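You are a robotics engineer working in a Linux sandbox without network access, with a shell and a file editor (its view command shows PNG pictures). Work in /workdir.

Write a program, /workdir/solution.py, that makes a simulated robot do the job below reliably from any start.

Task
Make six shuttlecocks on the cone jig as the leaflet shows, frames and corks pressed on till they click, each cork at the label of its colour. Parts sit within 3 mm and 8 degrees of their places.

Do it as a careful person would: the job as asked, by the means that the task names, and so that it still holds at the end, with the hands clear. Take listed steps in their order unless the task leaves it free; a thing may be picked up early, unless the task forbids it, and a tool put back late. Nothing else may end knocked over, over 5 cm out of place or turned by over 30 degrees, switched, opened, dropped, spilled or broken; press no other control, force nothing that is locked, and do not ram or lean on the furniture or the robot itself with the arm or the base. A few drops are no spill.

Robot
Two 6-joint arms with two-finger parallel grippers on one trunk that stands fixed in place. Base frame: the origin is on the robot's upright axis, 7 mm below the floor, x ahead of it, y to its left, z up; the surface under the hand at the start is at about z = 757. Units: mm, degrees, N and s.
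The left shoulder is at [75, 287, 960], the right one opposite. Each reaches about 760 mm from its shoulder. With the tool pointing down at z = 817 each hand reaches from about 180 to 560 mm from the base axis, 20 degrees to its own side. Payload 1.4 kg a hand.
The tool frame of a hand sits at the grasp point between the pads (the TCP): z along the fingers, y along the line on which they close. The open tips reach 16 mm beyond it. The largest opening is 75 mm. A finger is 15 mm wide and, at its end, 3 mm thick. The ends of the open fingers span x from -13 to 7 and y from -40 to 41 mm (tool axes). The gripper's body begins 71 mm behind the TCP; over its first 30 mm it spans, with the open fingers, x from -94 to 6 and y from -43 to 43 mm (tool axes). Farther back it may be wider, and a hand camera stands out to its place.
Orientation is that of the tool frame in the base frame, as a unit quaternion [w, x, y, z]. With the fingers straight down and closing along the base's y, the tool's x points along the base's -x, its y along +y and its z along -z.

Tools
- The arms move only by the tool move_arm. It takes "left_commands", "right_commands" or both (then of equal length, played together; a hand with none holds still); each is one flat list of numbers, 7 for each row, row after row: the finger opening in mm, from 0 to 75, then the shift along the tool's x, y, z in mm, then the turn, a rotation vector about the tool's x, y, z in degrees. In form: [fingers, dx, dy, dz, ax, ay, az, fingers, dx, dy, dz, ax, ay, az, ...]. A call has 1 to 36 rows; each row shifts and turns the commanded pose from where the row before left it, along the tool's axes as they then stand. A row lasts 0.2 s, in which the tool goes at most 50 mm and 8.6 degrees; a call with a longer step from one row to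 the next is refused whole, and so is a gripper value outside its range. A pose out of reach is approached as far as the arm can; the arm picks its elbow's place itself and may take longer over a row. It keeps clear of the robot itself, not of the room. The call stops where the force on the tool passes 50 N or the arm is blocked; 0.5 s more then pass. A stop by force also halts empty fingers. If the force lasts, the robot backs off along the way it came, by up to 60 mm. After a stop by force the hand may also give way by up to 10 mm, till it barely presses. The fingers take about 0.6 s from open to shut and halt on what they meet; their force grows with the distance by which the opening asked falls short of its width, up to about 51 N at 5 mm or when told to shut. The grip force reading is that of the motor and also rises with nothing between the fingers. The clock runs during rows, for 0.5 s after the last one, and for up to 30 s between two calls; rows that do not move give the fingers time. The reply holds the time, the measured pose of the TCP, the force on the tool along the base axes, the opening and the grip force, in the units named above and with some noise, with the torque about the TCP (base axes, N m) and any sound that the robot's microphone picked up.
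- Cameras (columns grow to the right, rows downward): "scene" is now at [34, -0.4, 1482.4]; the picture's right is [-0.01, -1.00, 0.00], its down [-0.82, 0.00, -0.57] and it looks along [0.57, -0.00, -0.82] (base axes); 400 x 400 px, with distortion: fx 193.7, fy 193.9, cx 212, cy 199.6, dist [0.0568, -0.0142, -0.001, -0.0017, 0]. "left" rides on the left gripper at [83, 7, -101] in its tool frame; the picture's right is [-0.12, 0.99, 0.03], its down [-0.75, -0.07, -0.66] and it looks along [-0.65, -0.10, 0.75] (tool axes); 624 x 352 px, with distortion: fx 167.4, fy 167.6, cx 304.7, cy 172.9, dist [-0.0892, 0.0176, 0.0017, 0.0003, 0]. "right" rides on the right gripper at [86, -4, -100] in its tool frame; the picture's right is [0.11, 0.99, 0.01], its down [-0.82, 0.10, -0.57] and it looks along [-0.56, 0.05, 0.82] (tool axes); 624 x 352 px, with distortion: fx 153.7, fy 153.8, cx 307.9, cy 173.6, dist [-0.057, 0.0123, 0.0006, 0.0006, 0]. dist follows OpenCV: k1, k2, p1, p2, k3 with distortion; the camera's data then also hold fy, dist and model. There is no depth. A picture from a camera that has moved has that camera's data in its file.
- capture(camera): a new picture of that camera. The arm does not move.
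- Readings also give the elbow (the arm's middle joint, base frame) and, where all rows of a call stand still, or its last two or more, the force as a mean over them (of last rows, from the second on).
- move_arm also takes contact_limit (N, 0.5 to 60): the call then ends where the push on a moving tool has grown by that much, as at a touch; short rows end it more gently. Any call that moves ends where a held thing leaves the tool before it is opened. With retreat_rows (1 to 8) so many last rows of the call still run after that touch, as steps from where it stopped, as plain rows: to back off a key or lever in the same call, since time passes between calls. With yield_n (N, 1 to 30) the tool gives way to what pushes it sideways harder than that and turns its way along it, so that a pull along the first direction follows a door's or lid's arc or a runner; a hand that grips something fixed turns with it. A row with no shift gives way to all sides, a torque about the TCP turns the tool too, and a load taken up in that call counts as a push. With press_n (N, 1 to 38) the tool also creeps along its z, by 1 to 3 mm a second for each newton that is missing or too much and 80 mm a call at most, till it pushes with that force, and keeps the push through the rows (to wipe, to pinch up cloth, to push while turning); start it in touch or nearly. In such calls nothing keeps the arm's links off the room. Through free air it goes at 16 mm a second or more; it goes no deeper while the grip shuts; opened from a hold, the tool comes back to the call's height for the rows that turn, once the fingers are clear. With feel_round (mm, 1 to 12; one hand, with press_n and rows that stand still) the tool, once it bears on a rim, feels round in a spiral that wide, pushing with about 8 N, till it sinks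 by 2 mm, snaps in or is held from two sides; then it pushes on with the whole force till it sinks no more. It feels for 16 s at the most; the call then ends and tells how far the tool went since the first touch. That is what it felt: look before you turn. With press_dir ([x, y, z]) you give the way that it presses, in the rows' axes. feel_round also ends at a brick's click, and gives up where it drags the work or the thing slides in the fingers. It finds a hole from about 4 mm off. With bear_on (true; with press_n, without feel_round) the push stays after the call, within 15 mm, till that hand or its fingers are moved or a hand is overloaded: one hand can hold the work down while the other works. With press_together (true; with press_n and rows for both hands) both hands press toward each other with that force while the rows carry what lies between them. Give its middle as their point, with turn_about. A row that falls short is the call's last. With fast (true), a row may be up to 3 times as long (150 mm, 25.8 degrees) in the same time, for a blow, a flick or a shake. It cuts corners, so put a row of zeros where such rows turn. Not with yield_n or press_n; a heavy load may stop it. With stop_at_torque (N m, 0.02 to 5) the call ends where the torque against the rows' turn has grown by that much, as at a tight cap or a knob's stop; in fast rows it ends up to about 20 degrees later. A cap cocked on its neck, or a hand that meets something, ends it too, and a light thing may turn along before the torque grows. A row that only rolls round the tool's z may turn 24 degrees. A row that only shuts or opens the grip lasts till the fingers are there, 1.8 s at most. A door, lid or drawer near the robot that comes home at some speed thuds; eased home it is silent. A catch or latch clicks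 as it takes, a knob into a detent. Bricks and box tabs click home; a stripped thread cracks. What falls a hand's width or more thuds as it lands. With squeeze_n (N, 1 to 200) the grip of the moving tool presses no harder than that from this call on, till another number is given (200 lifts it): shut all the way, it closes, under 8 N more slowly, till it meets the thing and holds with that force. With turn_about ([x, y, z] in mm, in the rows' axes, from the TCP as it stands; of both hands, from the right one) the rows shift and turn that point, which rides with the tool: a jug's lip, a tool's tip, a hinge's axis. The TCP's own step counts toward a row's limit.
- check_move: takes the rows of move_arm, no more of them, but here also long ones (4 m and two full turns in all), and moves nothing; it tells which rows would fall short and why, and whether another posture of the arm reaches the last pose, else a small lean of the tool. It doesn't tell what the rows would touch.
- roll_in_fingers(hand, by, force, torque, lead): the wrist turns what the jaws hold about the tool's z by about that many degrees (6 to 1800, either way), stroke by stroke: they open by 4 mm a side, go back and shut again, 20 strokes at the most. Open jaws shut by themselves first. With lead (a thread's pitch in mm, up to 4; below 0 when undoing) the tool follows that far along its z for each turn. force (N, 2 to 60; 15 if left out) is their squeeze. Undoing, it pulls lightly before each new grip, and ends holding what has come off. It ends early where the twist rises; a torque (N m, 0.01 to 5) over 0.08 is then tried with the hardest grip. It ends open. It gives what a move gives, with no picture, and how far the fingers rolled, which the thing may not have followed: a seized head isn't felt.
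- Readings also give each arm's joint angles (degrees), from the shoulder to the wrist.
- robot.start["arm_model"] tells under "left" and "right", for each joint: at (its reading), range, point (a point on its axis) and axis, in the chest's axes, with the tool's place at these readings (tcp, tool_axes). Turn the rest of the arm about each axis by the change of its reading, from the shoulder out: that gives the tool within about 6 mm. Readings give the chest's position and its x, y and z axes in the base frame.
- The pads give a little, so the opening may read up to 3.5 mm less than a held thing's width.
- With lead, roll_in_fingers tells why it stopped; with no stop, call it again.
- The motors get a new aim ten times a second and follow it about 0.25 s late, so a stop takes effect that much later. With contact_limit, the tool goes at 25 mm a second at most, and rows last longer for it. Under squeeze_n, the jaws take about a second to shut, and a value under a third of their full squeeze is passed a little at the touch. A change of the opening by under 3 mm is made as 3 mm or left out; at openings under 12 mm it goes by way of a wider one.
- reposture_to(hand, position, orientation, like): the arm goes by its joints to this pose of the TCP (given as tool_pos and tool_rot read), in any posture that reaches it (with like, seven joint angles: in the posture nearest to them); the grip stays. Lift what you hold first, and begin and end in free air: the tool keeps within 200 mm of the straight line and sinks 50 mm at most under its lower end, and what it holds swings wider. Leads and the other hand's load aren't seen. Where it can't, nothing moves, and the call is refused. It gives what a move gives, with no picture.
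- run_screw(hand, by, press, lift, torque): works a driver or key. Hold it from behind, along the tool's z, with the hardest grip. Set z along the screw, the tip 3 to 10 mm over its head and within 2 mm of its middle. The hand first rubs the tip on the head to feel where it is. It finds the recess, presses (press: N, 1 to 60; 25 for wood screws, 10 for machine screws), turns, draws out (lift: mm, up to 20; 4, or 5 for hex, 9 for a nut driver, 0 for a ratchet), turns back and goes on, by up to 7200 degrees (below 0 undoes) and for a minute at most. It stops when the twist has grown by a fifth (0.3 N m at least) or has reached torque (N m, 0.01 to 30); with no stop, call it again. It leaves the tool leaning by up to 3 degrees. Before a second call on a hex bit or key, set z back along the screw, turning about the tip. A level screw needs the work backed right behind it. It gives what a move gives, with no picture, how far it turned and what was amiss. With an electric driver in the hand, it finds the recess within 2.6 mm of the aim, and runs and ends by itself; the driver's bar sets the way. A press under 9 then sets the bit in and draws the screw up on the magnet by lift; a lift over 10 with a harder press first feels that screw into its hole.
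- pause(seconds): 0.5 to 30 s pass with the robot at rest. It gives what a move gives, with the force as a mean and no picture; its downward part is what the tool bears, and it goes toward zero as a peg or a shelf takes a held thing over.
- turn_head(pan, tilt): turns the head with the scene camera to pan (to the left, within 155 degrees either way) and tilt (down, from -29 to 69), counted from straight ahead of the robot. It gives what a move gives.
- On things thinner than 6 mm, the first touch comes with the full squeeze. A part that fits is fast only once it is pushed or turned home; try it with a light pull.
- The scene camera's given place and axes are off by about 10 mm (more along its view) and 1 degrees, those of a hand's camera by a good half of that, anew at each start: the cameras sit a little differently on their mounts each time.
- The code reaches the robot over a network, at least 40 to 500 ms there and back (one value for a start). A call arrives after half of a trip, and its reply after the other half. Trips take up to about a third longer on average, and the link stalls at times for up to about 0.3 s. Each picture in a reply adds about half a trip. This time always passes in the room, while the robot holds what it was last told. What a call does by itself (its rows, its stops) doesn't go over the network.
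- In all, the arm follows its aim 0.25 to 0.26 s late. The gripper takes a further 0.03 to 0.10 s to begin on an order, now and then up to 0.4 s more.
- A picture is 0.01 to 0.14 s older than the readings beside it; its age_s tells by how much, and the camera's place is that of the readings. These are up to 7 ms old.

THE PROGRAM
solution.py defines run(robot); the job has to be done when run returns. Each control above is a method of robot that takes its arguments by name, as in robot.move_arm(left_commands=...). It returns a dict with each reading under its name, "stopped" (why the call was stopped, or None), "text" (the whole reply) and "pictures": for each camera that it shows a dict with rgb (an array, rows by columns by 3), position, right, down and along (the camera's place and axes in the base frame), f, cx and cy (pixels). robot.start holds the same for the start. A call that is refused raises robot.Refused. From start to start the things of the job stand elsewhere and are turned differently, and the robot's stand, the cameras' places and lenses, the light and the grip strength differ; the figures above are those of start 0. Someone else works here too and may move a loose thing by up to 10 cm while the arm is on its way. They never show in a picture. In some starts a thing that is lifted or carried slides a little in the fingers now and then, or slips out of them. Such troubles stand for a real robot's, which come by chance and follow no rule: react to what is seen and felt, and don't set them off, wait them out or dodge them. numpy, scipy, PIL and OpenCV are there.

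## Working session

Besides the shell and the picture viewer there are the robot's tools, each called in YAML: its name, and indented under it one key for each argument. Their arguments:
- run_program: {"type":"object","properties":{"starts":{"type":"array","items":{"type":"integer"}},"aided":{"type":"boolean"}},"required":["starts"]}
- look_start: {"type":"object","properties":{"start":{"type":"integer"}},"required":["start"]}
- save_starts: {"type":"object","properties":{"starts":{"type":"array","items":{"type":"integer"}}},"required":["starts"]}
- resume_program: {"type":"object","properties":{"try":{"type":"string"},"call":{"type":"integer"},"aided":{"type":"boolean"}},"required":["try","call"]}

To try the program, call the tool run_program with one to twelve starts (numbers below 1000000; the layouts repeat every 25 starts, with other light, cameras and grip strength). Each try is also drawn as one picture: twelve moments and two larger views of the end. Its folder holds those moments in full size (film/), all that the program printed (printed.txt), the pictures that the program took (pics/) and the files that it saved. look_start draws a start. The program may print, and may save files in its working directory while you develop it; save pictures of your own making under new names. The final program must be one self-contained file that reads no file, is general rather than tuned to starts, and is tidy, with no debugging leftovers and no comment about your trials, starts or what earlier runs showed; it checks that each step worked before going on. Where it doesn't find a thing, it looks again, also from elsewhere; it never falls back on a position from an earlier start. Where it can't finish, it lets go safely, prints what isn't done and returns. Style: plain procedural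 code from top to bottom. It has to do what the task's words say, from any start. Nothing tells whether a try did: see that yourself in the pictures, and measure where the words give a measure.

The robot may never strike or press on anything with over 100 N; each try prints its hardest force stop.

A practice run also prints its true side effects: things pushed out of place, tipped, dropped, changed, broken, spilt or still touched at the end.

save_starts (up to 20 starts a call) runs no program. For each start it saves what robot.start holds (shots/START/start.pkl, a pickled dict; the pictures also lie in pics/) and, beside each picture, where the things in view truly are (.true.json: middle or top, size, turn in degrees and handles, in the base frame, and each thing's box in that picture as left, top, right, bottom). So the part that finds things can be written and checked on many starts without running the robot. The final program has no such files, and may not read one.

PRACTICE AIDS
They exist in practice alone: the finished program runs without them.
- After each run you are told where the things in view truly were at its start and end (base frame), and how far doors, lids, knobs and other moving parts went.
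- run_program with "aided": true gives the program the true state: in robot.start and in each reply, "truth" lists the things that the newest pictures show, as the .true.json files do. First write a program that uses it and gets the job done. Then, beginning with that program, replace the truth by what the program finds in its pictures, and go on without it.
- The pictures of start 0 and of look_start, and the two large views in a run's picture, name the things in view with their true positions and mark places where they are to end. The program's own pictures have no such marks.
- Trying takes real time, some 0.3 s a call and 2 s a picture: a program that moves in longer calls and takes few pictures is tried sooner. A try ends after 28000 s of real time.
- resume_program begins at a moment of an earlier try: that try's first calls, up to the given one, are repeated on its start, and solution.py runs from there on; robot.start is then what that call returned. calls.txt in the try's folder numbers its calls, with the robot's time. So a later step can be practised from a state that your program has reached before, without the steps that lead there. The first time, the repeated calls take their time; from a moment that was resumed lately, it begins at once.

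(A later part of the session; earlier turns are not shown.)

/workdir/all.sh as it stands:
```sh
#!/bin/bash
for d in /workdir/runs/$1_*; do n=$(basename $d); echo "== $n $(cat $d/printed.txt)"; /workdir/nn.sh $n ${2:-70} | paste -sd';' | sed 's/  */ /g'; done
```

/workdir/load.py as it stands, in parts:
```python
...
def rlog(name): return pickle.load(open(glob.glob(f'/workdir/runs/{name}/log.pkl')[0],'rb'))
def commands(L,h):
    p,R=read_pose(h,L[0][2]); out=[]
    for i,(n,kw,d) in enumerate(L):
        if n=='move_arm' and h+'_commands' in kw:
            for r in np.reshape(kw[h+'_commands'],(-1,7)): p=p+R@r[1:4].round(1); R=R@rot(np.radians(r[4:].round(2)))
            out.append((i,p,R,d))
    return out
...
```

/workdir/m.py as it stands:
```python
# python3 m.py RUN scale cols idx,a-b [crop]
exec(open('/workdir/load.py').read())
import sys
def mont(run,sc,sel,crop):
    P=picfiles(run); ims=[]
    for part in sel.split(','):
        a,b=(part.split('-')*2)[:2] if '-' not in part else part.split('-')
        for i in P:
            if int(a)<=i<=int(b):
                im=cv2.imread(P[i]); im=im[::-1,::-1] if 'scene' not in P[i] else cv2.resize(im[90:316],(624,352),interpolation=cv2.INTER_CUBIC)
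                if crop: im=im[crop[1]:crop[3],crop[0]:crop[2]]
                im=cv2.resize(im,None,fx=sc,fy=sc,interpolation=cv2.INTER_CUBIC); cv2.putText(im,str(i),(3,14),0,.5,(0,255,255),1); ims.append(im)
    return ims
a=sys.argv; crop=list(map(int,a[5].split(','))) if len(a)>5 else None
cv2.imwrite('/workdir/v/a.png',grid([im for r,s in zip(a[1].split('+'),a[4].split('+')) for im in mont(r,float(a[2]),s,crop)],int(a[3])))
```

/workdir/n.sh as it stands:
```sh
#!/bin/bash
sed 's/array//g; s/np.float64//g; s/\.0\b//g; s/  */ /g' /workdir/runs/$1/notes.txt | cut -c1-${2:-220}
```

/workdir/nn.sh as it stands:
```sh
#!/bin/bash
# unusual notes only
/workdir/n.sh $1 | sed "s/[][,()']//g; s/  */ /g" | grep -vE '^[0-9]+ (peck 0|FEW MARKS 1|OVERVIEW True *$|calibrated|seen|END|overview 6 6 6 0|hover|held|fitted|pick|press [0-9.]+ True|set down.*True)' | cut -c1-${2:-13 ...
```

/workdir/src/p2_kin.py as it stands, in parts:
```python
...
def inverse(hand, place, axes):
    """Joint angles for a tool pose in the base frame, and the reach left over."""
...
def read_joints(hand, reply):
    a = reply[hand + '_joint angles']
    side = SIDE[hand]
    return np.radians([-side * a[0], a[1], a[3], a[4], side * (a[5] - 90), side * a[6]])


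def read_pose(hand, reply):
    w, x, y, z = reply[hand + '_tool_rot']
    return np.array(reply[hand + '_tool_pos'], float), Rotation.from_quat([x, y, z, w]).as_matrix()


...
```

run_program:
  starts: [200,201,203,204,205,206,207,209,210,212,214,215]
  aided: true

```text
start 200: the program ran to its end; ended at 1086 s after 520 calls; force stops 0; side effects: none; picture: runs/026_start200/film.png
truly, at the start (base frame, mm): feather crown middle [332.0, -172.0, 777.0], turned 72.0 degrees; feather crown middle [730.0, 280.0, 777.0], turned 27.0 degrees; feather crown middle [388.0, 275.0, 777.0], turned 166.0 degrees; feather crown middle [337.0, -264.0, 777.0], turned -21.0 degrees; feather crown middle [598.0, 70.0, 777.0], turned 123.0 degrees; feather crown middle [528.0, 377.0, 777.0], turned 80.0 degrees; nylon frame middle [524.0, 220.0, 777.0], turned 136.0 degrees; green-striped cork middle [415.0, -333.0, 768.0], turned -113.0 degrees; nylon frame middle [248.0, -191.0, 777.0], turned 53.0 degrees; green-striped cork middle [466.0, -246.0, 768.0], turned -54.0 degrees; nylon frame middle [324.0, -89.0, 777.0], turned 7.0 degrees; blue-striped cork middle [346.0, -336.0, 768.0], turned 29.0 degrees; nylon frame middle [294.0, 161.0, 777.0], turned 49.0 degrees; blue-striped cork middle [571.0, -222.0, 768.0], turned 80.0 degrees; nylon frame middle [602.0, -60.0, 777.0], turned 76.0 degrees; red-striped cork middle [552.0, -459.0, 768.0], turned 119.0 degrees
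truly, at the end (base frame, mm): feather crown middle [422.0, 37.0, 791.0], turned 89.0 degrees; feather crown middle [419.0, -57.0, 791.0], turned -32.0 degrees; feather crown middle [510.0, 37.0, 791.0], turned 142.0 degrees; feather crown middle [508.0, -58.0, 791.0], turned -2.0 degrees; feather crown middle [423.0, 133.0, 791.0], turned 114.0 degrees; feather crown middle [512.0, 131.0, 791.0], turned 51.0 degrees; nylon frame middle [512.0, 131.0, 827.0], turned 125.0 degrees; green-striped cork middle [512.0, 131.0, 853.0], turned -17.0 degrees; nylon frame middle [423.0, 133.0, 827.0], turned 98.0 degrees; green-striped cork middle [423.0, 133.0, 853.0], turned -11.0 degrees; nylon frame middle [419.0, -57.0, 827.0], turned 19.0 degrees; blue-striped cork middle [510.0, 37.0, 853.0], turned 72.0 degrees; nylon frame middle [422.0, 37.0, 827.0], turned 43.0 degrees; blue-striped cork middle [422.0, 37.0, 853.0], turned 114.0 degrees; nylon frame middle [510.0, 37.0, 827.0], turned 87.0 degrees; red-striped cork middle [508.0, -58.0, 853.0], turned 165.0 degrees

start 201: the program ran to its end; ended at 1089 s after 524 calls; force stops 0; side effects: none; picture: runs/026_start201/film.png
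truly, at the start (base frame, mm): feather crown middle [300.0, 345.0, 779.0], turned 119.0 degrees; feather crown middle [477.0, 264.0, 779.0], turned 166.0 degrees; feather crown middle [292.0, 19.0, 779.0], turned 93.0 degrees; feather crown middle [310.0, 159.0, 779.0], turned -140.0 degrees; feather crown middle [642.0, 282.0, 779.0], turned 90.0 degrees; feather crown middle [363.0, -150.0, 779.0], turned -139.0 degrees; nylon frame middle [302.0, -74.0, 779.0], turned 78.0 degrees; green-striped cork middle [475.0, -333.0, 770.0], turned -84.0 degrees; nylon frame middle [304.0, -193.0, 779.0], turned -144.0 degrees; green-striped cork middle [318.0, -309.0, 770.0], turned 26.0 degrees; nylon frame middle [360.0, -249.0, 779.0], turned 80.0 degrees; blue-striped cork middle [413.0, -369.0, 770.0], turned -174.0 degrees; nylon frame middle [594.0, 376.0, 779.0], turned 82.0 degrees; blue-striped cork middle [353.0, -456.0, 770.0], turned -18.0 degrees; nylon frame middle [438.0, -144.0, 779.0], turned 6.0 degrees; red-striped cork middle [540.0, -399.0, 770.0], turned -39.0 degrees
truly, at the end (base frame, mm): feather crown middle [428.0, 39.0, 794.0], turned 73.0 degrees; feather crown middle [436.0, 137.0, 794.0], turned 152.0 degrees; feather crown middle [529.0, 130.0, 794.0], turned 123.0 degrees; feather crown middle [513.0, -68.0, 794.0], turned -173.0 degrees; feather crown middle [521.0, 31.0, 794.0], turned 66.0 degrees; feather crown middle [419.0, -60.0, 794.0], turned -124.0 degrees; nylon frame middle [529.0, 130.0, 832.0], turned 115.0 degrees; green-striped cork middle [529.0, 130.0, 859.0], turned 8.0 degrees; nylon frame middle [521.0, 31.0, 832.0], turned -110.0 degrees; green-striped cork middle [436.0, 137.0, 859.0], turned 77.0 degrees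; nylon frame middle [513.0, -68.0, 832.0], turned 98.0 degrees; blue-striped cork middle [521.0, 31.0, 859.0], turned -128.0 degrees; nylon frame middle [436.0, 137.0, 832.0], turned 66.0 degrees; blue-striped cork middle [428.0, 39.0, 859.0], turned 52.0 degrees; nylon frame middle [419.0, -60.0, 832.0], turned 17.0 degrees; red-striped cork middle [513.0, -68.0, 859.0], turned -1.0 degrees

start 203: the program ran to its end; ended at 1093 s after 537 calls; force stops 0; side effects: none; picture: runs/026_start203/film.png
truly, at the start (base frame, mm): feather crown middle [294.0, 140.0, 772.0], turned -115.0 degrees; feather crown middle [426.0, 286.0, 772.0], turned -79.0 degrees; feather crown middle [271.0, -124.0, 772.0], turned 162.0 degrees; feather crown middle [525.0, -184.0, 772.0], turned -84.0 degrees; feather crown middle [523.0, 257.0, 772.0], turned -169.0 degrees; feather crown middle [701.0, 335.0, 772.0], turned 60.0 degrees; nylon frame middle [336.0, -167.0, 772.0], turned -148.0 degrees; green-striped cork middle [622.0, -235.0, 764.0], turned -89.0 degrees; nylon frame middle [345.0, -271.0, 772.0], turned -161.0 degrees; green-striped cork middle [375.0, -370.0, 764.0], turned 25.0 degrees; nylon frame middle [302.0, 259.0, 772.0], turned -115.0 degrees; blue-striped cork middle [359.0, -320.0, 764.0], turned -135.0 degrees; nylon frame middle [448.0, -307.0, 772.0], turned -74.0 degrees; blue-striped cork middle [268.0, -373.0, 764.0], turned 47.0 degrees; nylon frame middle [445.0, -156.0, 772.0], turned -2.0 degrees; red-striped cork middle [514.0, -438.0, 764.0], turned -115.0 degrees
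truly, at the end (base frame, mm): feather crown middle [429.0, 119.0, 786.0], turned -105.0 degrees; feather crown middle [513.0, 117.0, 786.0], turned -98.0 degrees; feather crown middle [426.0, 28.0, 786.0], turned -171.0 degrees; feather crown middle [510.0, -64.0, 786.0], turned -71.0 degrees; feather crown middle [512.0, 28.0, 786.0], turned 165.0 degrees; feather crown middle [424.0, -62.0, 786.0], turned -6.0 degrees; nylon frame middle [512.0, 28.0, 820.0], turned -119.0 degrees; green-striped cork middle [513.0, 117.0, 845.0], turned -25.0 degrees; nylon frame middle [424.0, -62.0, 820.0], turned -134.0 degrees; green-striped cork middle [429.0, 119.0, 845.0], turned 85.0 degrees; nylon frame middle [513.0, 117.0, 820.0], turned -126.0 degrees; blue-striped cork middle [512.0, 28.0, 845.0], turned -96.0 degrees; nylon frame middle [426.0, 28.0, 820.0], turned -33.0 degrees; blue-striped cork middle [426.0, 28.0, 845.0], turned 152.0 degrees; nylon frame middle [510.0, -64.0, 820.0], turned 7.0 degrees; red-striped cork middle [510.0, -64.0, 845.0], turned -70.0 degrees

start 204: the program ran to its end; ended at 1243 s after 564 calls; force stops 0; side effects: none; picture: runs/026_start204/film.png
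truly, at the start (base frame, mm): feather crown middle [342.0, 232.0, 769.0], turned -137.0 degrees; feather crown middle [434.0, 405.0, 769.0], turned 128.0 degrees; feather crown middle [623.0, -128.0, 769.0], turned -147.0 degrees; feather crown middle [529.0, -233.0, 769.0], turned 124.0 degrees; feather crown middle [500.0, 261.0, 769.0], turned 160.0 degrees; feather crown middle [641.0, 205.0, 769.0], turned 84.0 degrees; nylon frame middle [322.0, -76.0, 769.0], turned -96.0 degrees; green-striped cork middle [417.0, -258.0, 761.0], turned -12.0 degrees; nylon frame middle [303.0, -152.0, 769.0], turned -116.0 degrees; green-striped cork middle [357.0, -312.0, 761.0], turned 9.0 degrees; nylon frame middle [398.0, -93.0, 769.0], turned 178.0 degrees; blue-striped cork middle [593.0, -252.0, 761.0], turned -17.0 degrees; nylon frame middle [448.0, -111.0, 769.0], turned -39.0 degrees; blue-striped cork middle [698.0, -297.0, 761.0], turned -3.0 degrees; nylon frame middle [316.0, 44.0, 769.0], turned -56.0 degrees; red-striped cork middle [528.0, -315.0, 761.0], turned -171.0 degrees
truly, at the end (base frame, mm): feather crown middle [554.0, 170.0, 782.0], turned -136.0 degrees; feather crown middle [469.0, 173.0, 782.0], turned 93.0 degrees; feather crown middle [547.0, -9.0, 782.0], turned -138.0 degrees; feather crown middle [463.0, -6.0, 782.0], turned 144.0 degrees; feather crown middle [466.0, 84.0, 782.0], turned 139.0 degrees; feather crown middle [551.0, 80.0, 782.0], turned 58.0 degrees; nylon frame middle [469.0, 173.0, 816.0], turned -60.0 degrees; green-striped cork middle [469.0, 173.0, 841.0], turned 62.0 degrees; nylon frame middle [466.0, 84.0, 816.0], turned -81.0 degrees; green-striped cork middle [554.0, 170.0, 841.0], turned 92.0 degrees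; nylon frame middle [554.0, 170.0, 816.0], turned -147.0 degrees; blue-striped cork middle [466.0, 84.0, 841.0], turned 20.0 degrees; nylon frame middle [463.0, -6.0, 816.0], turned -29.0 degrees; blue-striped cork middle [551.0, 80.0, 841.0], turned 69.0 degrees; nylon frame middle [551.0, 80.0, 816.0], turned -35.0 degrees; red-striped cork middle [463.0, -6.0, 841.0], turned -134.0 degrees

start 205: the program ran to its end; ended at 1248 s after 581 calls; force stops 0; side effects: none; picture: runs/026_start205/film.png
truly, at the start (base frame, mm): feather crown middle [367.0, -40.0, 760.0], turned 16.0 degrees; feather crown middle [417.0, 110.0, 760.0], turned -27.0 degrees; feather crown middle [592.0, 178.0, 760.0], turned -2.0 degrees; feather crown middle [508.0, -177.0, 760.0], turned 94.0 degrees; feather crown middle [550.0, 278.0, 760.0], turned 84.0 degrees; feather crown middle [760.0, 312.0, 760.0], turned 137.0 degrees; nylon frame middle [497.0, 337.0, 760.0], turned 165.0 degrees; green-striped cork middle [478.0, -323.0, 752.0], turned -140.0 degrees; nylon frame middle [397.0, -342.0, 760.0], turned 10.0 degrees; green-striped cork middle [360.0, -280.0, 752.0], turned 12.0 degrees; nylon frame middle [433.0, -141.0, 760.0], turned -20.0 degrees; blue-striped cork middle [426.0, -420.0, 752.0], turned -13.0 degrees; nylon frame middle [407.0, -268.0, 760.0], turned -102.0 degrees; blue-striped cork middle [672.0, -420.0, 752.0], turned 64.0 degrees; nylon frame middle [593.0, -227.0, 760.0], turned -34.0 degrees; red-striped cork middle [480.0, -474.0, 752.0], turned -112.0 degrees
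truly, at the end (base frame, mm): feather crown middle [603.0, -91.0, 774.0], turned 0.0 degrees; feather crown middle [524.0, 1.0, 774.0], turned -42.0 degrees; feather crown middle [611.0, 85.0, 774.0], turned -10.0 degrees; feather crown middle [520.0, -87.0, 774.0], turned 101.0 degrees; feather crown middle [527.0, 89.0, 774.0], turned 75.0 degrees; feather crown middle [608.0, -4.0, 774.0], turned 71.0 degrees; nylon frame middle [527.0, 89.0, 807.0], turned 137.0 degrees; green-striped cork middle [527.0, 89.0, 832.0], turned -97.0 degrees; nylon frame middle [520.0, -87.0, 807.0], turned 40.0 degrees; green-striped cork middle [611.0, 85.0, 832.0], turned 76.0 degrees; nylon frame middle [611.0, 85.0, 807.0], turned 9.0 degrees; blue-striped cork middle [524.0, 1.0, 832.0], turned 37.0 degrees; nylon frame middle [524.0, 1.0, 807.0], turned -74.0 degrees; blue-striped cork middle [608.0, -4.0, 832.0], turned 103.0 degrees; nylon frame middle [603.0, -91.0, 807.0], turned -18.0 degrees; red-striped cork middle [520.0, -87.0, 832.0], turned -65.0 degrees

start 206: the program ran to its end; ended at 1041 s after 500 calls; force stops 0; side effects: none; picture: runs/026_start206/film.png
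truly, at the start (base frame, mm): feather crown middle [344.0, -230.0, 764.0], turned -80.0 degrees; feather crown middle [331.0, 277.0, 764.0], turned -169.0 degrees; feather crown middle [408.0, 245.0, 764.0], turned -140.0 degrees; feather crown middle [442.0, 347.0, 764.0], turned 11.0 degrees; feather crown middle [516.0, 305.0, 764.0], turned -144.0 degrees; feather crown middle [471.0, -198.0, 764.0], turned -158.0 degrees; nylon frame middle [275.0, -27.0, 765.0], turned 143.0 degrees; green-striped cork middle [498.0, -313.0, 756.0], turned -125.0 degrees; nylon frame middle [303.0, -133.0, 765.0], turned -94.0 degrees; green-striped cork middle [335.0, -368.0, 756.0], turned 103.0 degrees; nylon frame middle [403.0, -144.0, 765.0], turned -67.0 degrees; blue-striped cork middle [422.0, -317.0, 756.0], turned 162.0 degrees; nylon frame middle [326.0, 103.0, 765.0], turned 160.0 degrees; blue-striped cork middle [634.0, -322.0, 756.0], turned 151.0 degrees; nylon frame middle [553.0, -151.0, 765.0], turned -148.0 degrees; red-striped cork middle [499.0, -491.0, 756.0], turned 43.0 degrees
truly, at the end (base frame, mm): feather crown middle [524.0, -64.0, 779.0], turned -67.0 degrees; feather crown middle [443.0, 35.0, 779.0], turned 159.0 degrees; feather crown middle [538.0, 122.0, 779.0], turned -154.0 degrees; feather crown middle [532.0, 30.0, 779.0], turned -27.0 degrees; feather crown middle [450.0, 128.0, 779.0], turned -169.0 degrees; feather crown middle [436.0, -57.0, 779.0], turned -135.0 degrees; nylon frame middle [450.0, 128.0, 814.0], turned 175.0 degrees; green-striped cork middle [450.0, 128.0, 840.0], turned -73.0 degrees; nylon frame middle [538.0, 122.0, 814.0], turned -54.0 degrees; green-striped cork middle [538.0, 122.0, 840.0], turned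 -157.0 degrees; nylon frame middle [436.0, -57.0, 814.0], turned -62.0 degrees; blue-striped cork middle [443.0, 35.0, 840.0], turned -154.0 degrees; nylon frame middle [443.0, 35.0, 814.0], turned 161.0 degrees; blue-striped cork middle [532.0, 30.0, 840.0], turned -172.0 degrees; nylon frame middle [524.0, -64.0, 814.0], turned -137.0 degrees; red-striped cork middle [524.0, -64.0, 840.0], turned 93.0 degrees

start 207: the program ran to its end; ended at 1458 s after 585 calls; force stops 0; side effects: none; picture: runs/026_start207/film.png
truly, at the start (base frame, mm): feather crown middle [327.0, 18.0, 766.0], turned 135.0 degrees; feather crown middle [321.0, 347.0, 766.0], turned 77.0 degrees; feather crown middle [428.0, 268.0, 766.0], turned -28.0 degrees; feather crown middle [419.0, -197.0, 766.0], turned -16.0 degrees; feather crown middle [624.0, 238.0, 766.0], turned -16.0 degrees; feather crown middle [720.0, 374.0, 766.0], turned -126.0 degrees; nylon frame middle [361.0, -95.0, 766.0], turned -6.0 degrees; green-striped cork middle [298.0, -349.0, 758.0], turned 13.0 degrees; nylon frame middle [311.0, -170.0, 766.0], turned -126.0 degrees; green-striped cork middle [484.0, -401.0, 758.0], turned -143.0 degrees; nylon frame middle [466.0, -149.0, 766.0], turned -4.0 degrees; blue-striped cork middle [402.0, -319.0, 758.0], turned 136.0 degrees; nylon frame middle [537.0, 306.0, 766.0], turned 166.0 degrees; blue-striped cork middle [509.0, -279.0, 758.0], turned -127.0 degrees; nylon frame middle [558.0, -132.0, 766.0], turned -18.0 degrees; red-striped cork middle [352.0, -417.0, 758.0], turned 17.0 degrees
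truly, at the end (base frame, mm): feather crown middle [560.0, 147.0, 780.0], turned 168.0 degrees; feather crown middle [472.0, 58.0, 780.0], turned 32.0 degrees; feather crown middle [474.0, 150.0, 780.0], turned -43.0 degrees; feather crown middle [469.0, -32.0, 780.0], turned -13.0 degrees; feather crown middle [557.0, 57.0, 780.0], turned -38.0 degrees; feather crown middle [556.0, -35.0, 780.0], turned 161.0 degrees; nylon frame middle [557.0, 57.0, 814.0], turned 20.0 degrees; green-striped cork middle [474.0, 150.0, 840.0], turned 100.0 degrees; nylon frame middle [474.0, 150.0, 814.0], turned -85.0 degrees; green-striped cork middle [560.0, 147.0, 840.0], turned -49.0 degrees; nylon frame middle [469.0, -32.0, 814.0], turned 9.0 degrees; blue-striped cork middle [472.0, 58.0, 840.0], turned -180.0 degrees; nylon frame middle [560.0, 147.0, 814.0], turned 147.0 degrees; blue-striped cork middle [557.0, 57.0, 840.0], turned -57.0 degrees; nylon frame middle [472.0, 58.0, 814.0], turned 1.0 degrees; red-striped cork middle [469.0, -32.0, 840.0], turned 72.0 degrees

start 209: the program ran to its end; ended at 1201 s after 580 calls; force stops 0; side effects: none; picture: runs/026_start209/film.png
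truly, at the start (base frame, mm): feather crown middle [290.0, -154.0, 770.0], turned 32.0 degrees; feather crown middle [353.0, 319.0, 770.0], turned 171.0 degrees; feather crown middle [556.0, 183.0, 770.0], turned 94.0 degrees; feather crown middle [467.0, 324.0, 770.0], turned -31.0 degrees; feather crown middle [450.0, -303.0, 770.0], turned 142.0 degrees; feather crown middle [669.0, 317.0, 770.0], turned -117.0 degrees; nylon frame middle [272.0, -34.0, 770.0], turned -68.0 degrees; green-striped cork middle [574.0, -368.0, 762.0], turned -45.0 degrees; nylon frame middle [326.0, 228.0, 770.0], turned 121.0 degrees; green-striped cork middle [516.0, -332.0, 762.0], turned -109.0 degrees; nylon frame middle [430.0, -159.0, 770.0], turned -88.0 degrees; blue-striped cork middle [578.0, -414.0, 762.0], turned 37.0 degrees; nylon frame middle [441.0, 242.0, 770.0], turned -4.0 degrees; blue-striped cork middle [326.0, -356.0, 762.0], turned 96.0 degrees; nylon frame middle [551.0, -187.0, 770.0], turned -109.0 degrees; red-striped cork middle [238.0, -350.0, 762.0], turned 136.0 degrees
truly, at the end (base frame, mm): feather crown middle [508.0, -96.0, 783.0], turned 43.0 degrees; feather crown middle [434.0, 3.0, 783.0], turned 130.0 degrees; feather crown middle [446.0, 92.0, 783.0], turned 78.0 degrees; feather crown middle [530.0, 82.0, 783.0], turned -62.0 degrees; feather crown middle [425.0, -86.0, 783.0], turned 172.0 degrees; feather crown middle [519.0, -7.0, 783.0], turned -152.0 degrees; nylon frame middle [530.0, 82.0, 817.0], turned -35.0 degrees; green-striped cork middle [530.0, 82.0, 842.0], turned 60.0 degrees; nylon frame middle [434.0, 3.0, 817.0], turned 98.0 degrees; green-striped cork middle [446.0, 92.0, 842.0], turned -60.0 degrees; nylon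 frame middle [519.0, -7.0, 817.0], turned -76.0 degrees; blue-striped cork middle [434.0, 3.0, 842.0], turned 88.0 degrees; nylon frame middle [446.0, 92.0, 817.0], turned -23.0 degrees; blue-striped cork middle [519.0, -7.0, 842.0], turned 141.0 degrees; nylon frame middle [508.0, -96.0, 817.0], turned -99.0 degrees; red-striped cork middle [425.0, -86.0, 842.0], turned -119.0 degrees

start 210: the program ran to its end; ended at 1305 s after 620 calls; force stops 0; side effects: none; picture: runs/026_start210/film.png
truly, at the start (base frame, mm): feather crown middle [342.0, 79.0, 769.0], turned -45.0 degrees; feather crown middle [698.0, -304.0, 769.0], turned -63.0 degrees; feather crown middle [537.0, 240.0, 769.0], turned 14.0 degrees; feather crown middle [642.0, 210.0, 769.0], turned 118.0 degrees; feather crown middle [671.0, -177.0, 769.0], turned 28.0 degrees; feather crown middle [363.0, 214.0, 769.0], turned 56.0 degrees; nylon frame middle [306.0, -156.0, 769.0], turned -113.0 degrees; green-striped cork middle [540.0, -363.0, 760.0], turned 23.0 degrees; nylon frame middle [370.0, -195.0, 769.0], turned -13.0 degrees; green-striped cork middle [313.0, -384.0, 760.0], turned 24.0 degrees; nylon frame middle [467.0, -189.0, 769.0], turned -78.0 degrees; blue-striped cork middle [444.0, -410.0, 760.0], turned 52.0 degrees; nylon frame middle [493.0, -278.0, 769.0], turned -45.0 degrees; blue-striped cork middle [602.0, -393.0, 760.0], turned 175.0 degrees; nylon frame middle [323.0, -62.0, 769.0], turned -132.0 degrees; red-striped cork middle [384.0, -362.0, 760.0], turned 38.0 degrees
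truly, at the end (base frame, mm): feather crown middle [573.0, 101.0, 784.0], turned -30.0 degrees; feather crown middle [464.0, -87.0, 784.0], turned -5.0 degrees; feather crown middle [473.0, 10.0, 784.0], turned -14.0 degrees; feather crown middle [565.0, 3.0, 784.0], turned 60.0 degrees; feather crown middle [557.0, -95.0, 784.0], turned 1.0 degrees; feather crown middle [481.0, 108.0, 784.0], turned 48.0 degrees; nylon frame middle [573.0, 101.0, 821.0], turned -73.0 degrees; green-striped cork middle [481.0, 108.0, 848.0], turned 74.0 degrees; nylon frame middle [473.0, 10.0, 821.0], turned 5.0 degrees; green-striped cork middle [573.0, 101.0, 848.0], turned 118.0 degrees; nylon frame middle [464.0, -87.0, 821.0], turned -65.0 degrees; blue-striped cork middle [473.0, 10.0, 848.0], turned 104.0 degrees; nylon frame middle [565.0, 3.0, 821.0], turned -15.0 degrees; blue-striped cork middle [565.0, 3.0, 848.0], turned -145.0 degrees; nylon frame middle [557.0, -95.0, 821.0], turned -152.0 degrees; red-striped cork middle [464.0, -87.0, 848.0], turned 77.0 degrees

start 212: the program ran to its end; ended at 1017 s after 492 calls; force stops 0; side effects: none; picture: runs/026_start212/film.png
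truly, at the start (base frame, mm): feather crown middle [414.0, 243.0, 768.0], turned -161.0 degrees; feather crown middle [294.0, 144.0, 768.0], turned 63.0 degrees; feather crown middle [305.0, 333.0, 768.0], turned -126.0 degrees; feather crown middle [658.0, 326.0, 768.0], turned -31.0 degrees; feather crown middle [538.0, 284.0, 768.0], turned -24.0 degrees; feather crown middle [654.0, -297.0, 768.0], turned 160.0 degrees; nylon frame middle [305.0, -67.0, 769.0], turned -127.0 degrees; green-striped cork middle [272.0, -237.0, 760.0], turned -64.0 degrees; nylon frame middle [291.0, -186.0, 769.0], turned 86.0 degrees; green-striped cork middle [420.0, -356.0, 760.0], turned -57.0 degrees; nylon frame middle [527.0, 367.0, 769.0], turned -16.0 degrees; blue-striped cork middle [419.0, -445.0, 760.0], turned 65.0 degrees; nylon frame middle [472.0, -254.0, 769.0], turned 167.0 degrees; blue-striped cork middle [269.0, -288.0, 760.0], turned -49.0 degrees; nylon frame middle [567.0, -73.0, 769.0], turned 128.0 degrees; red-striped cork middle [315.0, -454.0, 760.0], turned 121.0 degrees
truly, at the end (base frame, mm): feather crown middle [417.0, 128.0, 782.0], turned -154.0 degrees; feather crown middle [408.0, 37.0, 782.0], turned 69.0 degrees; feather crown middle [399.0, -54.0, 782.0], turned -178.0 degrees; feather crown middle [503.0, 120.0, 782.0], turned -55.0 degrees; feather crown middle [494.0, 28.0, 782.0], turned -53.0 degrees; feather crown middle [485.0, -62.0, 782.0], turned 162.0 degrees; nylon frame middle [417.0, 128.0, 817.0], turned -97.0 degrees; green-striped cork middle [503.0, 120.0, 842.0], turned -19.0 degrees; nylon frame middle [485.0, -62.0, 817.0], turned 90.0 degrees; green-striped cork middle [417.0, 128.0, 842.0], turned 2.0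 degrees; nylon frame middle [503.0, 120.0, 817.0], turned -45.0 degrees; blue-striped cork middle [494.0, 28.0, 842.0], turned 124.0 degrees; nylon frame middle [399.0, -54.0, 817.0], turned -162.0 degrees; blue-striped cork middle [408.0, 37.0, 842.0], turned -53.0 degrees; nylon frame middle [494.0, 28.0, 817.0], turned 142.0 degrees; red-striped cork middle [399.0, -54.0, 842.0], turned -173.0 degrees

start 214: the program ran to its end; ended at 1332 s after 573 calls; force stops 0; side effects: none; picture: runs/026_start214/film.png
truly, at the start (base frame, mm): feather crown middle [428.0, -193.0, 781.0], turned 93.0 degrees; feather crown middle [633.0, -244.0, 781.0], turned -66.0 degrees; feather crown middle [452.0, 274.0, 781.0], turned -127.0 degrees; feather crown middle [558.0, 386.0, 781.0], turned 74.0 degrees; feather crown middle [632.0, -120.0, 781.0], turned 25.0 degrees; feather crown middle [332.0, 122.0, 781.0], turned -81.0 degrees; nylon frame middle [363.0, -2.0, 781.0], turned -128.0 degrees; green-striped cork middle [401.0, -354.0, 772.0], turned 22.0 degrees; nylon frame middle [333.0, -171.0, 781.0], turned -133.0 degrees; green-striped cork middle [573.0, -336.0, 772.0], turned -49.0 degrees; nylon frame middle [512.0, -113.0, 781.0], turned 137.0 degrees; blue-striped cork middle [374.0, -293.0, 772.0], turned -98.0 degrees; nylon frame middle [273.0, 394.0, 781.0], turned 155.0 degrees; blue-striped cork middle [424.0, -264.0, 772.0], turned -79.0 degrees; nylon frame middle [634.0, 262.0, 781.0], turned 80.0 degrees; red-striped cork middle [694.0, -173.0, 772.0], turned -61.0 degrees
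truly, at the end (base frame, mm): feather crown middle [473.0, -26.0, 797.0], turned 113.0 degrees; feather crown middle [464.0, 75.0, 797.0], turned -32.0 degrees; feather crown middle [455.0, 178.0, 797.0], turned -137.0 degrees; feather crown middle [552.0, 186.0, 797.0], turned 52.0 degrees; feather crown middle [570.0, -18.0, 797.0], turned 35.0 degrees; feather crown middle [561.0, 84.0, 797.0], turned -71.0 degrees; nylon frame middle [455.0, 178.0, 836.0], turned -98.0 degrees; green-striped cork middle [455.0, 178.0, 864.0], turned 111.0 degrees; nylon frame middle [570.0, -18.0, 836.0], turned -130.0 degrees; green-striped cork middle [552.0, 186.0, 864.0], turned 38.0 degrees; nylon frame middle [473.0, -26.0, 836.0], turned 148.0 degrees; blue-striped cork middle [561.0, 84.0, 864.0], turned -25.0 degrees; nylon frame middle [464.0, 75.0, 836.0], turned 116.0 degrees; blue-striped cork middle [464.0, 75.0, 864.0], turned -43.0 degrees; nylon frame middle [561.0, 84.0, 836.0], turned 58.0 degrees; red-striped cork middle [570.0, -18.0, 864.0], turned -43.0 degrees

start 215: the program ran to its end; ended at 1279 s after 567 calls; force stops 0; side effects: none; picture: runs/026_start215/film.png
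truly, at the start (base frame, mm): feather crown middle [330.0, 58.0, 778.0], turned -109.0 degrees; feather crown middle [527.0, -150.0, 778.0], turned -4.0 degrees; feather crown middle [537.0, 249.0, 778.0], turned 59.0 degrees; feather crown middle [456.0, 399.0, 778.0], turned -62.0 degrees; feather crown middle [622.0, 259.0, 778.0], turned -12.0 degrees; feather crown middle [390.0, -253.0, 778.0], turned -37.0 degrees; nylon frame middle [392.0, -171.0, 778.0], turned 173.0 degrees; green-striped cork middle [353.0, -354.0, 769.0], turned -126.0 degrees; nylon frame middle [353.0, 324.0, 778.0], turned -119.0 degrees; green-striped cork middle [488.0, -445.0, 769.0], turned -79.0 degrees; nylon frame middle [362.0, 189.0, 778.0], turned 10.0 degrees; blue-striped cork middle [464.0, -389.0, 769.0], turned 23.0 degrees; nylon frame middle [498.0, -244.0, 778.0], turned -161.0 degrees; blue-striped cork middle [515.0, -303.0, 769.0], turned -165.0 degrees; nylon frame middle [661.0, -124.0, 778.0], turned -24.0 degrees; red-striped cork middle [614.0, -266.0, 769.0], turned -155.0 degrees
truly, at the end (base frame, mm): feather crown middle [491.0, 153.0, 793.0], turned -88.0 degrees; feather crown middle [591.0, -41.0, 793.0], turned 12.0 degrees; feather crown middle [495.0, 55.0, 793.0], turned 45.0 degrees; feather crown middle [588.0, 58.0, 793.0], turned -101.0 degrees; feather crown middle [584.0, 156.0, 793.0], turned -21.0 degrees; feather crown middle [498.0, -45.0, 793.0], turned -16.0 degrees; nylon frame middle [588.0, 58.0, 831.0], turned -157.0 degrees; green-striped cork middle [491.0, 153.0, 858.0], turned -45.0 degrees; nylon frame middle [584.0, 156.0, 831.0], turned -139.0 degrees; green-striped cork middle [584.0, 156.0, 858.0], turned 19.0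 degrees; nylon frame middle [491.0, 153.0, 831.0], turned 15.0 degrees; blue-striped cork middle [588.0, 58.0, 858.0], turned 118.0 degrees; nylon frame middle [498.0, -45.0, 831.0], turned -136.0 degrees; blue-striped cork middle [495.0, 55.0, 858.0], turned -126.0 degrees; nylon frame middle [591.0, -41.0, 831.0], turned -11.0 degrees; red-striped cork middle [591.0, -41.0, 858.0], turned -133.0 degrees
```

```bash
cd /workdir && cp -r src old/src026; ./all.sh 026 60 | cut -c1-900
```

```text
== 026_start200 
26 INSPECT cork 269.7 -358.8 0 1;77 FEW MARKS 0 False;81 HELD UNFIT 0.16 0. 0.5 -0.2;85 FEW MARKS 0 True;161 HELD UNFIT 0.12 -0.1 -0.3 -0.3
== 026_start201 
5 overview 6 6 7 0;26 INSPECT cork 366. -451. 0 2;30 INSPECT cork 232.6 -381.7 0 1;101 peck 1 -0.9 -0.7 5.1;105 peck 2 0.8 -0.1 -0.8;496 REACH;500 REACH
== 026_start203 
26 INSPECT cork 266.7 -369.6 0 2;366 peck 1 -1. 0.1 1.9
== 026_start204 
5 overview 6 5 9 0;23 CALIBRATED right 2 7 5 4;26 overview 6 5 7 0;26 INSPECT cork 709.1 -285.1 0 7;31 INSPECT cork 457.8 -102.9 0 6;34 IDENTIFIED cork frame 457.5 -102.6 448.3 -106.1;68 HELD UNFIT 0.12 0.3 0.8 0.6;131 NOT THERE crown 530.4 -228.8;134 overview 2 6 6 0;174 SLID 3.25;364 FEW MARKS 0 True;491 peck 1 -1. -0.5 2. 
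== 026_start205 
26 INSPECT cork 683.2 -417.8 0 1;78 FEW MARKS 0 False;82 HELD UNFIT 0.70 0. 1.1 0.1;118 NOT THERE crown 558.4 274.5;121 overview 3 6 6 0;267 peck 1 -1.5 -0.9 2.7;411 peck 1 -1.8 -0.8 1.8;498 peck 1 -1. -0.1 2.4;528 peck 1 -0.8 0.3 2.2;562 peck 1 -2.6 -0.5 1. 
== 026_start206 
148 SLID 1.25;149 peck 1 0.7 -0.4 2.9
== 026_start207 
26 INSPECT cork 355.9 -413. 0 2;30 INSPECT cork 302.7 -344.9 0 1;129 NOT THERE crown 322.3 347.7;132 overview 3 6 6 0;397 FEW MARKS 0 True
== 026_start209 
26 INSPECT cork 237.7 -350.1 0 1;110 SLID 1.75;111 peck 1 2. 0.4 6.5;112 SLID 2.50;114 SLID 0.75;117 peck 2 1.5 0.9 5.2;125 peck 3 1. 0.7 5.1;128 SLID 0.75;131 peck 4 1.8 1.2 4.7;134 SLID 0.75;135 peck 5 1.7 -1. 4.6;141 peck 6 1.5 1.1 4.2;145 peck 7 2.2 -0.8 4.5;149 peck 8 3.4 0.7 3.9;376 peck 1 0.6 0.5 3.4;428 peck 1 -2.1 0.3 2. 
== 026_start210 
26 INSPECT cork 386.3 -371.6 0 2;30 INSPECT cork 313.8 -392.6 0 1;39 NOT THERE crown 648.4 197.5;62 REACH;63 REACH
== 026_start212 
26 INSPECT cork 272.8 -293.9 0 2;88 HELD UNFIT 0.06 0.3 -0.5 0.7;419 peck 1 -0.5 -1.2 1.3
== 026_start214 
5 overview 6 5 7 0;23 CALIBRATED right 2 7 6 4;26 overview 6 5 7 0;26 INSPECT cork 287.9 415.3 0 7;29 IDENTIFIED cork frame 288.4 415.2 281.7 404.4;87 HELD UNFIT 0.15 0.3 -1.3 0.3;431 peck 1 -1.4 1.1 1.8
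== 026_start215 
5 overview 6 5 7 0;26 overview 6 5 7 0;26 INSPECT cork 620.3 -180.8 0 7;29 IDENTIFIED cork frame 621.1 -180.4 605.2 -176. ;107 SLID 0.75;214 HELD BACK 3.2 0.7 9.3;215 BAD WIDTH 17.20 False;438 SLID 2.25;494 peck 1 -0.5 -0.4 1.2
```

```bash
cd /workdir && ./n.sh 026_start209 | grep -E '^\[(9[0-9]|10[0-9]|11[0-7])\]' | cut -c1-100; python3 tr.py 026_start209 100 153 | cut -c1-112; echo;  ./n.sh 026_start215 | grep -E '^\[(21[0-9]|22[0-5])\]' | cut -c1-100; python3 tr.py 026_start215 207 216 1 | cut -c1-130
```

```text
[91] pick crown left 32 [673. 316.4] off [-0.4 0.7 -0.8]
[94] held 0.23 [1. 1.1 0.2]
[104] hover [ 1.3 -0.3 9.8]
[105] peck 0 [2.9 0.5 5.2]
[110] SLID 1.75
[110] hover [0.1 0. 9.2]
[111] peck 1 [2. 0.4 6.5]
[112] SLID 2.50
[114] SLID 0.75
[116] hover [ 1.2 -0.6 9.6]
[117] peck 2 [1.5 0.9 5.2]
100 l tcp [519.2  -3.6  67.7] tilt 32 op 37.8 foot [524.2  -5.5  24.5] | crown[517  -5 789] t0 crown[529  82 783
102 l tcp [518.6  -3.6  67.1] tilt 32 op 37.8 foot [523.5  -5.6  23.9] | crown[517  -5 789] t2 crown[529  82 783
104 l tcp [519.6  -4.   66.1] tilt 32 op 37.8 foot [524.7  -6.1  22.9] | crown[517  -7 788] t6 crown[529  82 783
106 l tcp [520.9  -5.   61.4] tilt 33 op 37.5 foot [526.1  -7.   18.2] | crown[518  -6 783] t0 crown[529  82 783
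108 l tcp [521.4  -4.7  66.5] tilt 33 op 37.5 foot [526.7  -6.9  23.3] | crown[518  -6 787] t1 crown[529  82 783
110 l tcp [517.9  -3.3  67.3] tilt 32 op 37.2 foot [522.5  -5.1  24.1] | crown[516  -5 789] t7 crown[529  82 783
112 l tcp [519.4  -3.9  64.1] tilt 32 op 37.2 foot [525.3  -6.5  19.5] | crown[519  -6 786] t10 crown[529  82 78
114 l tcp [516.7  -3.2  68.9] tilt 32 op 37.2 foot [523.1  -6.2  22. ] | crown[515  -6 790] t13 crown[529  82 78
116 l tcp [517.   -3.3  70.3] tilt 32 op 37.2 foot [523.9  -6.8  22.9] | crown[516  -7 792] t14 crown[529  82 78
118 l tcp [517.9  -2.3  65.6] tilt 32 op 36.9 foot [525.2  -5.8  18.2] | crown[517  -6 787] t13 crown[529  82 78
120 l tcp [514.9  -1.   69.8] tilt 32 op 36.9 foot [521.8  -4.4  22.3] | crown[514  -3 791] t14 crown[529  82 78
122 l tcp [515.5  -2.   70.8] tilt 32 op 36.9 foot [522.6  -5.6  23.4] | crown[515  -6 792] t16 crown[529  82 78
124 l tcp [515.6  -1.5  70.7] tilt 32 op 36.9 foot [522.4  -5.   23.2] | crown[515  -4 792] t17 crown[529  82 78
126 l tcp [517.5  -2.3  65.6] tilt 32 op 36.9 foot [524.7  -5.9  18.2] | crown[516  -5 787] t13 crown[529  82 78
128 l tcp [516.5  -1.2  69.5] tilt 32 op 36.9 foot [523.3  -4.8  22. ] | crown[515  -4 791] t13 crown[529  82 78
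130 l tcp [517.   -1.1  70. ] tilt 32 op 36.9 foot [524.1  -4.6  21.9] | crown[515  -4 791] t13 crown[529  82 78
132 l tcp [518.   -2.   65.9] tilt 32 op 36.6 foot [525.4  -5.7  17.8] | crown[516  -5 787] t13 crown[529  82 78
134 l tcp [514.1  -2.3  70.1] tilt 32 op 36.6 foot [521.2  -5.8  22. ] | crown[513  -5 791] t15 crown[529  82 78
136 l tcp [516.4  -3.4  66.4] tilt 32 op 36.6 foot [524.5  -7.3  17.7] | crown[515  -6 788] t14 crown[529  82 78
138 l tcp [515.   -0.5  71.2] tilt 32 op 36.6 foot [522.6  -4.5  22.5] | crown[513  -4 792] t15 crown[529  82 78
140 l tcp [516.2  -0.5  72.8] tilt 32 op 36.6 foot [523.8  -4.5  24.1] | crown[515  -3 794] t16 crown[529  82 78
142 l tcp [517.4  -1.6  66. ] tilt 33 op 36.3 foot [525.5  -5.8  17.4] | crown[516  -5 788] t14 crown[529  82 78
144 l tcp [515.2  -2.9  69. ] tilt 32 op 36.3 foot [522.8  -6.8  20.3] | crown[514  -6 790] t16 crown[529  82 78
146 l tcp [517.   -3.4  66.3] tilt 32 op 36.3 foot [524.8  -7.3  17.6] | crown[515  -6 788] t14 crown[529  82 78
148 l tcp [518.8  -3.3  73.2] tilt 32 op 36.3 foot [526.5  -7.3  24.5] | crown[517  -6 794] t14 crown[529  82 78
152 l tcp [515.3  -1.2  94.7] tilt 31 op 53.1 foot - | crown[516  -5 787] t13 crown[529  82 783] t0

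[213] FEW MARKS 1 False
[214] HELD BACK [3.2 0.7 9.3]
[215] FEW MARKS 1 False
[215] BAD WIDTH 17.20 False
    207 [ 256.7  318.5 1065.7] [ 0.1 -0.6 -0.4] 37.2  
    208 [ 253.1 -399.3 1064.7] [ 1.3  0.7 -0.6] 59.2  
    209 [ 646.2 -125.7  841.4] [1.9 0.1 0.9] 59.2  
    210 [ 647.7 -127.1  843.2] [-0.4 -0.6 -1. ] 59.2  
211 r tcp [ 654.3 -126.7   87.3] tilt 36 op 59.2 foot - | frame[ 661 -124  778] t0 crown[591 -41 793] t0
    212 [ 658.5 -123.5  817. ] [-5.  -1.3  0.3] 17.2  
213 r tcp [ 665.  -122.8   60.8] tilt 36 op 17.2 foot - | frame[ 661 -124  778] t0 crown[591 -41 793] t0
    214 [ 664.3 -124.3  831.5] [-2.   0.1 -0.1] 17.2  
215 r tcp [ 670.1 -122.5   74.6] tilt 37 op 17.2 foot - | frame[ 661 -124  778] t0 crown[591 -41 793] t0
    216 [ 663.1 -124.9  827.4] [-1.7 -0.4 -0.4] 25.2  
```

```bash
cd /workdir && python3 tr.py 026_start209 86 100 1 | cut -c1-100; python3 m.py 026_start209 2 4 90,94,98,100,106,110,114,152 232,90,392,230
```

```text
    86 [665.1 312.6 800.3] [ 0.6 -0.5 -0.3] 53.4  
87 l tcp [666.6 316.   52.5] tilt 31 op 53.4 foot - | crown[669 317 770] t0 crown[556 183 770] t0
    88 [667.6 312.2 793.4] [11.1  0.3 -1.5] 53.4  
    89 [665.7 314.6 788.9] [-0.9  0.1 -0.7] 53.4  
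    90 [666.1 314.8 789. ] [ 7.   0.1 -1.2] 53.4  
    91 [667.  315.1 791.4] [-10.9  -1.4   0.1] 53.4  
    92 [669.8 315.1 796.2] [-0.1  0.3  0.1] 37.8  
    93 [670.  314.5 798.5] [-2.5 -0.1  0.2] 37.8  
94 l tcp [671.8 316.4  50.6] tilt 33 op 37.8 foot [676.4 316.4   7.2] | crown[670 317 772] t0 crown[
    95 [668.6 313.4 817.3] [-0.6 -0.3  0.1] 37.8  
    96 [670.  313.1 871.3] [-0.5  0.1 -0.5] 37.8  
    97 [517.7  -3.4 850.2] [ 0.2  0.2 -0.9] 37.8  
98 l tcp [519.1  -4.5 102.5] tilt 32 op 37.8 foot [524.   -6.4  59.3] | crown[516  -7 824] t1 crown[
    99 [518.4  -1.2 815.4] [-0.2  0.1  0.8] 37.8  
100 l tcp [519.2  -3.6  67.7] tilt 32 op 37.8 foot [524.2  -5.5  24.5] | crown[517  -5 789] t0 crown
```

View /workdir/v/a.png

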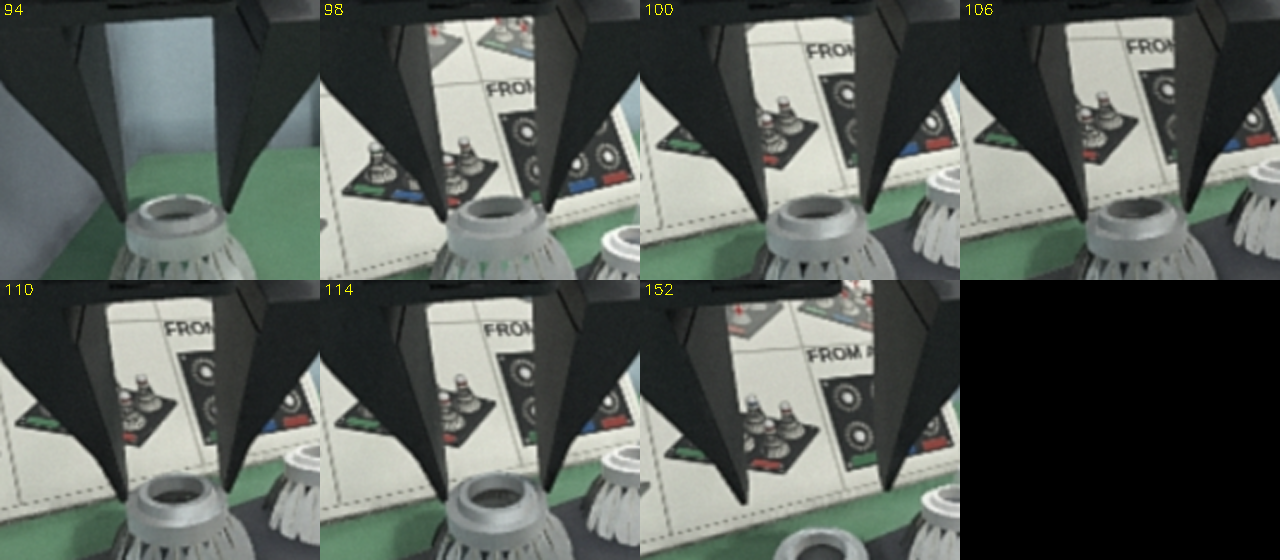

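```bash
cd /workdir && cat > t67.py <<'E'
exec(open('load.py').read())
import sys
np.set_printoptions(precision=1)
for a in sys.argv[1:]:
    n,h,r=a.split(':'); lo,hi=map(int,r.split('-')); L=rlog(n); print(n)
    for i,p,R,d in commands(L,h):
        if lo<=i<=hi:
            q,sp=inverse(h,p,R); print(i,len(L[i][1][h+'_commands'])//7,'dt %.1f'%(d['t']-next(L[j][2]['t'] for j in range(i-1,0,-1) if 't' in L[j][2])),'read-cmd',read_pose(h,d)[0]-p,'spare %.1f'%sp,'q',np.degrees(q[1:4]),'dq',np.degrees(read_joints(h,d)-q)[1:4],'F',d[h+'_contact_force'][0],'REACH' if 'out of reach' in d['text'] else '')
E
python3 t67.py 026_start209:left:82-97 026_start215:right:209-218 026_start201:right:492-501 026_start210:right:57-65
```

```text
026_start209
82 18 dt 4.4 read-cmd [-1.4  0.1 -3.9] spare 4.7 q [74.1 29.3 46.7] dq [ 0.4 -0.3  0.3] F 2.1 
84 18 dt 4.3 read-cmd [ 2.1 -0.5  3.5] spare 4.9 q [73.7 29.5 46.4] dq [-0.3 -0.1 -0.3] F -0.3 
86 18 dt 4.4 read-cmd [-0.8 -0.7 -2.4] spare 5.9 q [73.3 31.1 45.9] dq [ 0.   0.5 -0.3] F 0.6 
88 5 dt 1.7 read-cmd [ 0.2 -2.8  0.4] spare 7.4 q [73.4 33.2 43.2] dq [ 0.7 -1.6  1.2] F 11.1 
89 15 dt 3.5 read-cmd [-1.8 -0.4 -4.1] spare 7.3 q [73.4 33.1 43.3] dq [-0.3  1.5 -0.9] F -0.9 
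90 15 dt 3.6 read-cmd [-2.1 -0.1 -5.6] spare 6.9 q [73.6 32.5 43.7] dq [ 0.5 -0.1  0.1] F 7.0 
91 15 dt 3.6 read-cmd [-1.8  0.3 -4.6] spare 7.2 q [73.2 33.  43.3] dq [ 0.2  0.6 -0.4] F -10.9 
92 3 dt 2.2 read-cmd [1.  0.3 0.2] spare 7.2 q [73.2 33.  43.3] dq [-0.1  0.3 -0.5] F -0.3 
93 3 dt 1.1 read-cmd [ 1.2 -0.3  2.5] spare 7.2 q [73.2 33.  43.3] dq [ 0.3 -1.1  0.6] F -1.1 
95 4 dt 1.5 read-cmd [ 0.1 -1.7 -3.4] spare 3.7 q [73.2 27.5 48.8] dq [ 0.   0.8 -0.7] F -0.6 
96 4 dt 1.4 read-cmd [ 0.5 -0.1 -4.2] spare 4.7 q [66.6 29.2 50.3] dq [ 0.6 -0.2 -0.2] F -0.5 
97 29 dt 6.4 read-cmd [-0.3 -0.1 -0.6] spare 54.3 q [49.  66.8 33.8] dq [ 0.1 -0.1  0.2] F 0.2 
026_start215
209 36 dt 7.9 read-cmd [-1.5 -1.1 -1.4] spare 10.4 q [66.6 36.8 42.4] dq [-0.3  0.8 -0.3] F 1.9 
210 5 dt 1.7 read-cmd [-0.7 -0.8 -1.3] spare 10.6 q [66.3 37.1 42.2] dq [ 0.2 -0.2  0.3] F -0.4 
212 20 dt 5.7 read-cmd [-2.6 -0.5 -5.7] spare 2.5 q [74.9 25.  45.5] dq [-0.1  1.3 -0.5] F -5.0 
214 18 dt 5.9 read-cmd [1.5 0.1 5.3] spare 2.3 q [74.8 24.6 45.6] dq [-0.7  0.4 -0.3] F -2.0 
216 3 dt 3.3 read-cmd [ 0.3 -0.5  1.2] spare 2.3 q [74.8 24.6 45.6] dq [-0.6  1.  -0.6] F -11.0 
217 4 dt 1.5 read-cmd [-1.5 -0.5 -5.8] spare 10.8 q [65.9 37.2 42.3] dq [ 0.2  0.9 -0.5] F -0.8 
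218 36 dt 8.4 read-cmd [-0.6 -0.4 -0.3] spare 142.8 q [-19.9 101.1  76.1] dq [-0.3  0.3 -0.2] F -0.8 
026_start201
492 27 dt 6.0 read-cmd [-0.3  0.1 -0.5] spare 330.7 q [ -7.7 151.7   7.2] dq [ 0.1 -0.  -0. ] F -0.2 
494 18 dt 4.8 read-cmd [-0.5  0.7 -0.3] spare 348.2 q [  1.5 155.9  -6.3] dq [ 0.1  0.  -0. ] F -0.7 
496 18 dt 2.8 read-cmd [0.9 0.7 4. ] spare 355.4 q [  7.7 157.5 -13.2] dq [-0.9 -0.8  2.3] F -0.6 REACH
497 3 dt 2.2 read-cmd [1.  0.8 3.9] spare 355.4 q [  7.7 157.5 -13.2] dq [-1.  -0.6  1.8] F 0.2 
498 3 dt 1.2 read-cmd [0.9 1.2 3.9] spare 355.4 q [  7.7 157.5 -13.2] dq [-0.9 -0.7  1.9] F -0.5 
500 4 dt 0.9 read-cmd [  1.    0.9 -18.9] spare 347.2 q [  0.3 155.6  -3.8] dq [ 5.9  1.1 -6.7] F -0.4 REACH
501 34 dt 7.4 read-cmd [  2.2   0.6 -17.3] spare 123.9 q [-16.8  94.9  80.2] dq [-0.9  4.8 -3.8] F 0.5 
026_start210
58 4 dt 1.5 read-cmd [-2.1 -0.2 -8.9] spare 23.2 q [63.7 48.2 29.5] dq [ 0.7  0.5 -0.6] F 0.3 
59 4 dt 1.4 read-cmd [-2.8  0.1 -6.3] spare 23.2 q [58.  48.3 32.6] dq [ 0.1  0.8 -0.2] F -1.6 
60 28 dt 6.2 read-cmd [-1.6 -0.2 -0.8] spare 346.4 q [ -8.1 155.4   2. ] dq [0.  0.1 0.3] F -1.6 
62 16 dt 1.2 read-cmd [ 0.   1.8 13.7] spare 354.8 q [ -4.  157.4  -4.2] dq [-3.3 -1.8  5.2] F 0.3 REACH
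63 20 dt 0.8 read-cmd [ 6.2  4.4 40.8] spare 366.1 q [  3.4 160.  -13. ] dq [-10.6  -4.4  13.9] F -0.2 REACH
64 3 dt 1.3 read-cmd [ 6.2  3.9 39.9] spare 366.1 q [  3.4 160.  -13. ] dq [-10.6  -4.1  13.5] F -0.8 
65 5 dt 1.6 read-cmd [ 3.6  2.4 37.8] spare 352.2 q [ -6.7 156.8   0.1] dq [-7.7 -5.1 12.1] F -0.2 
```

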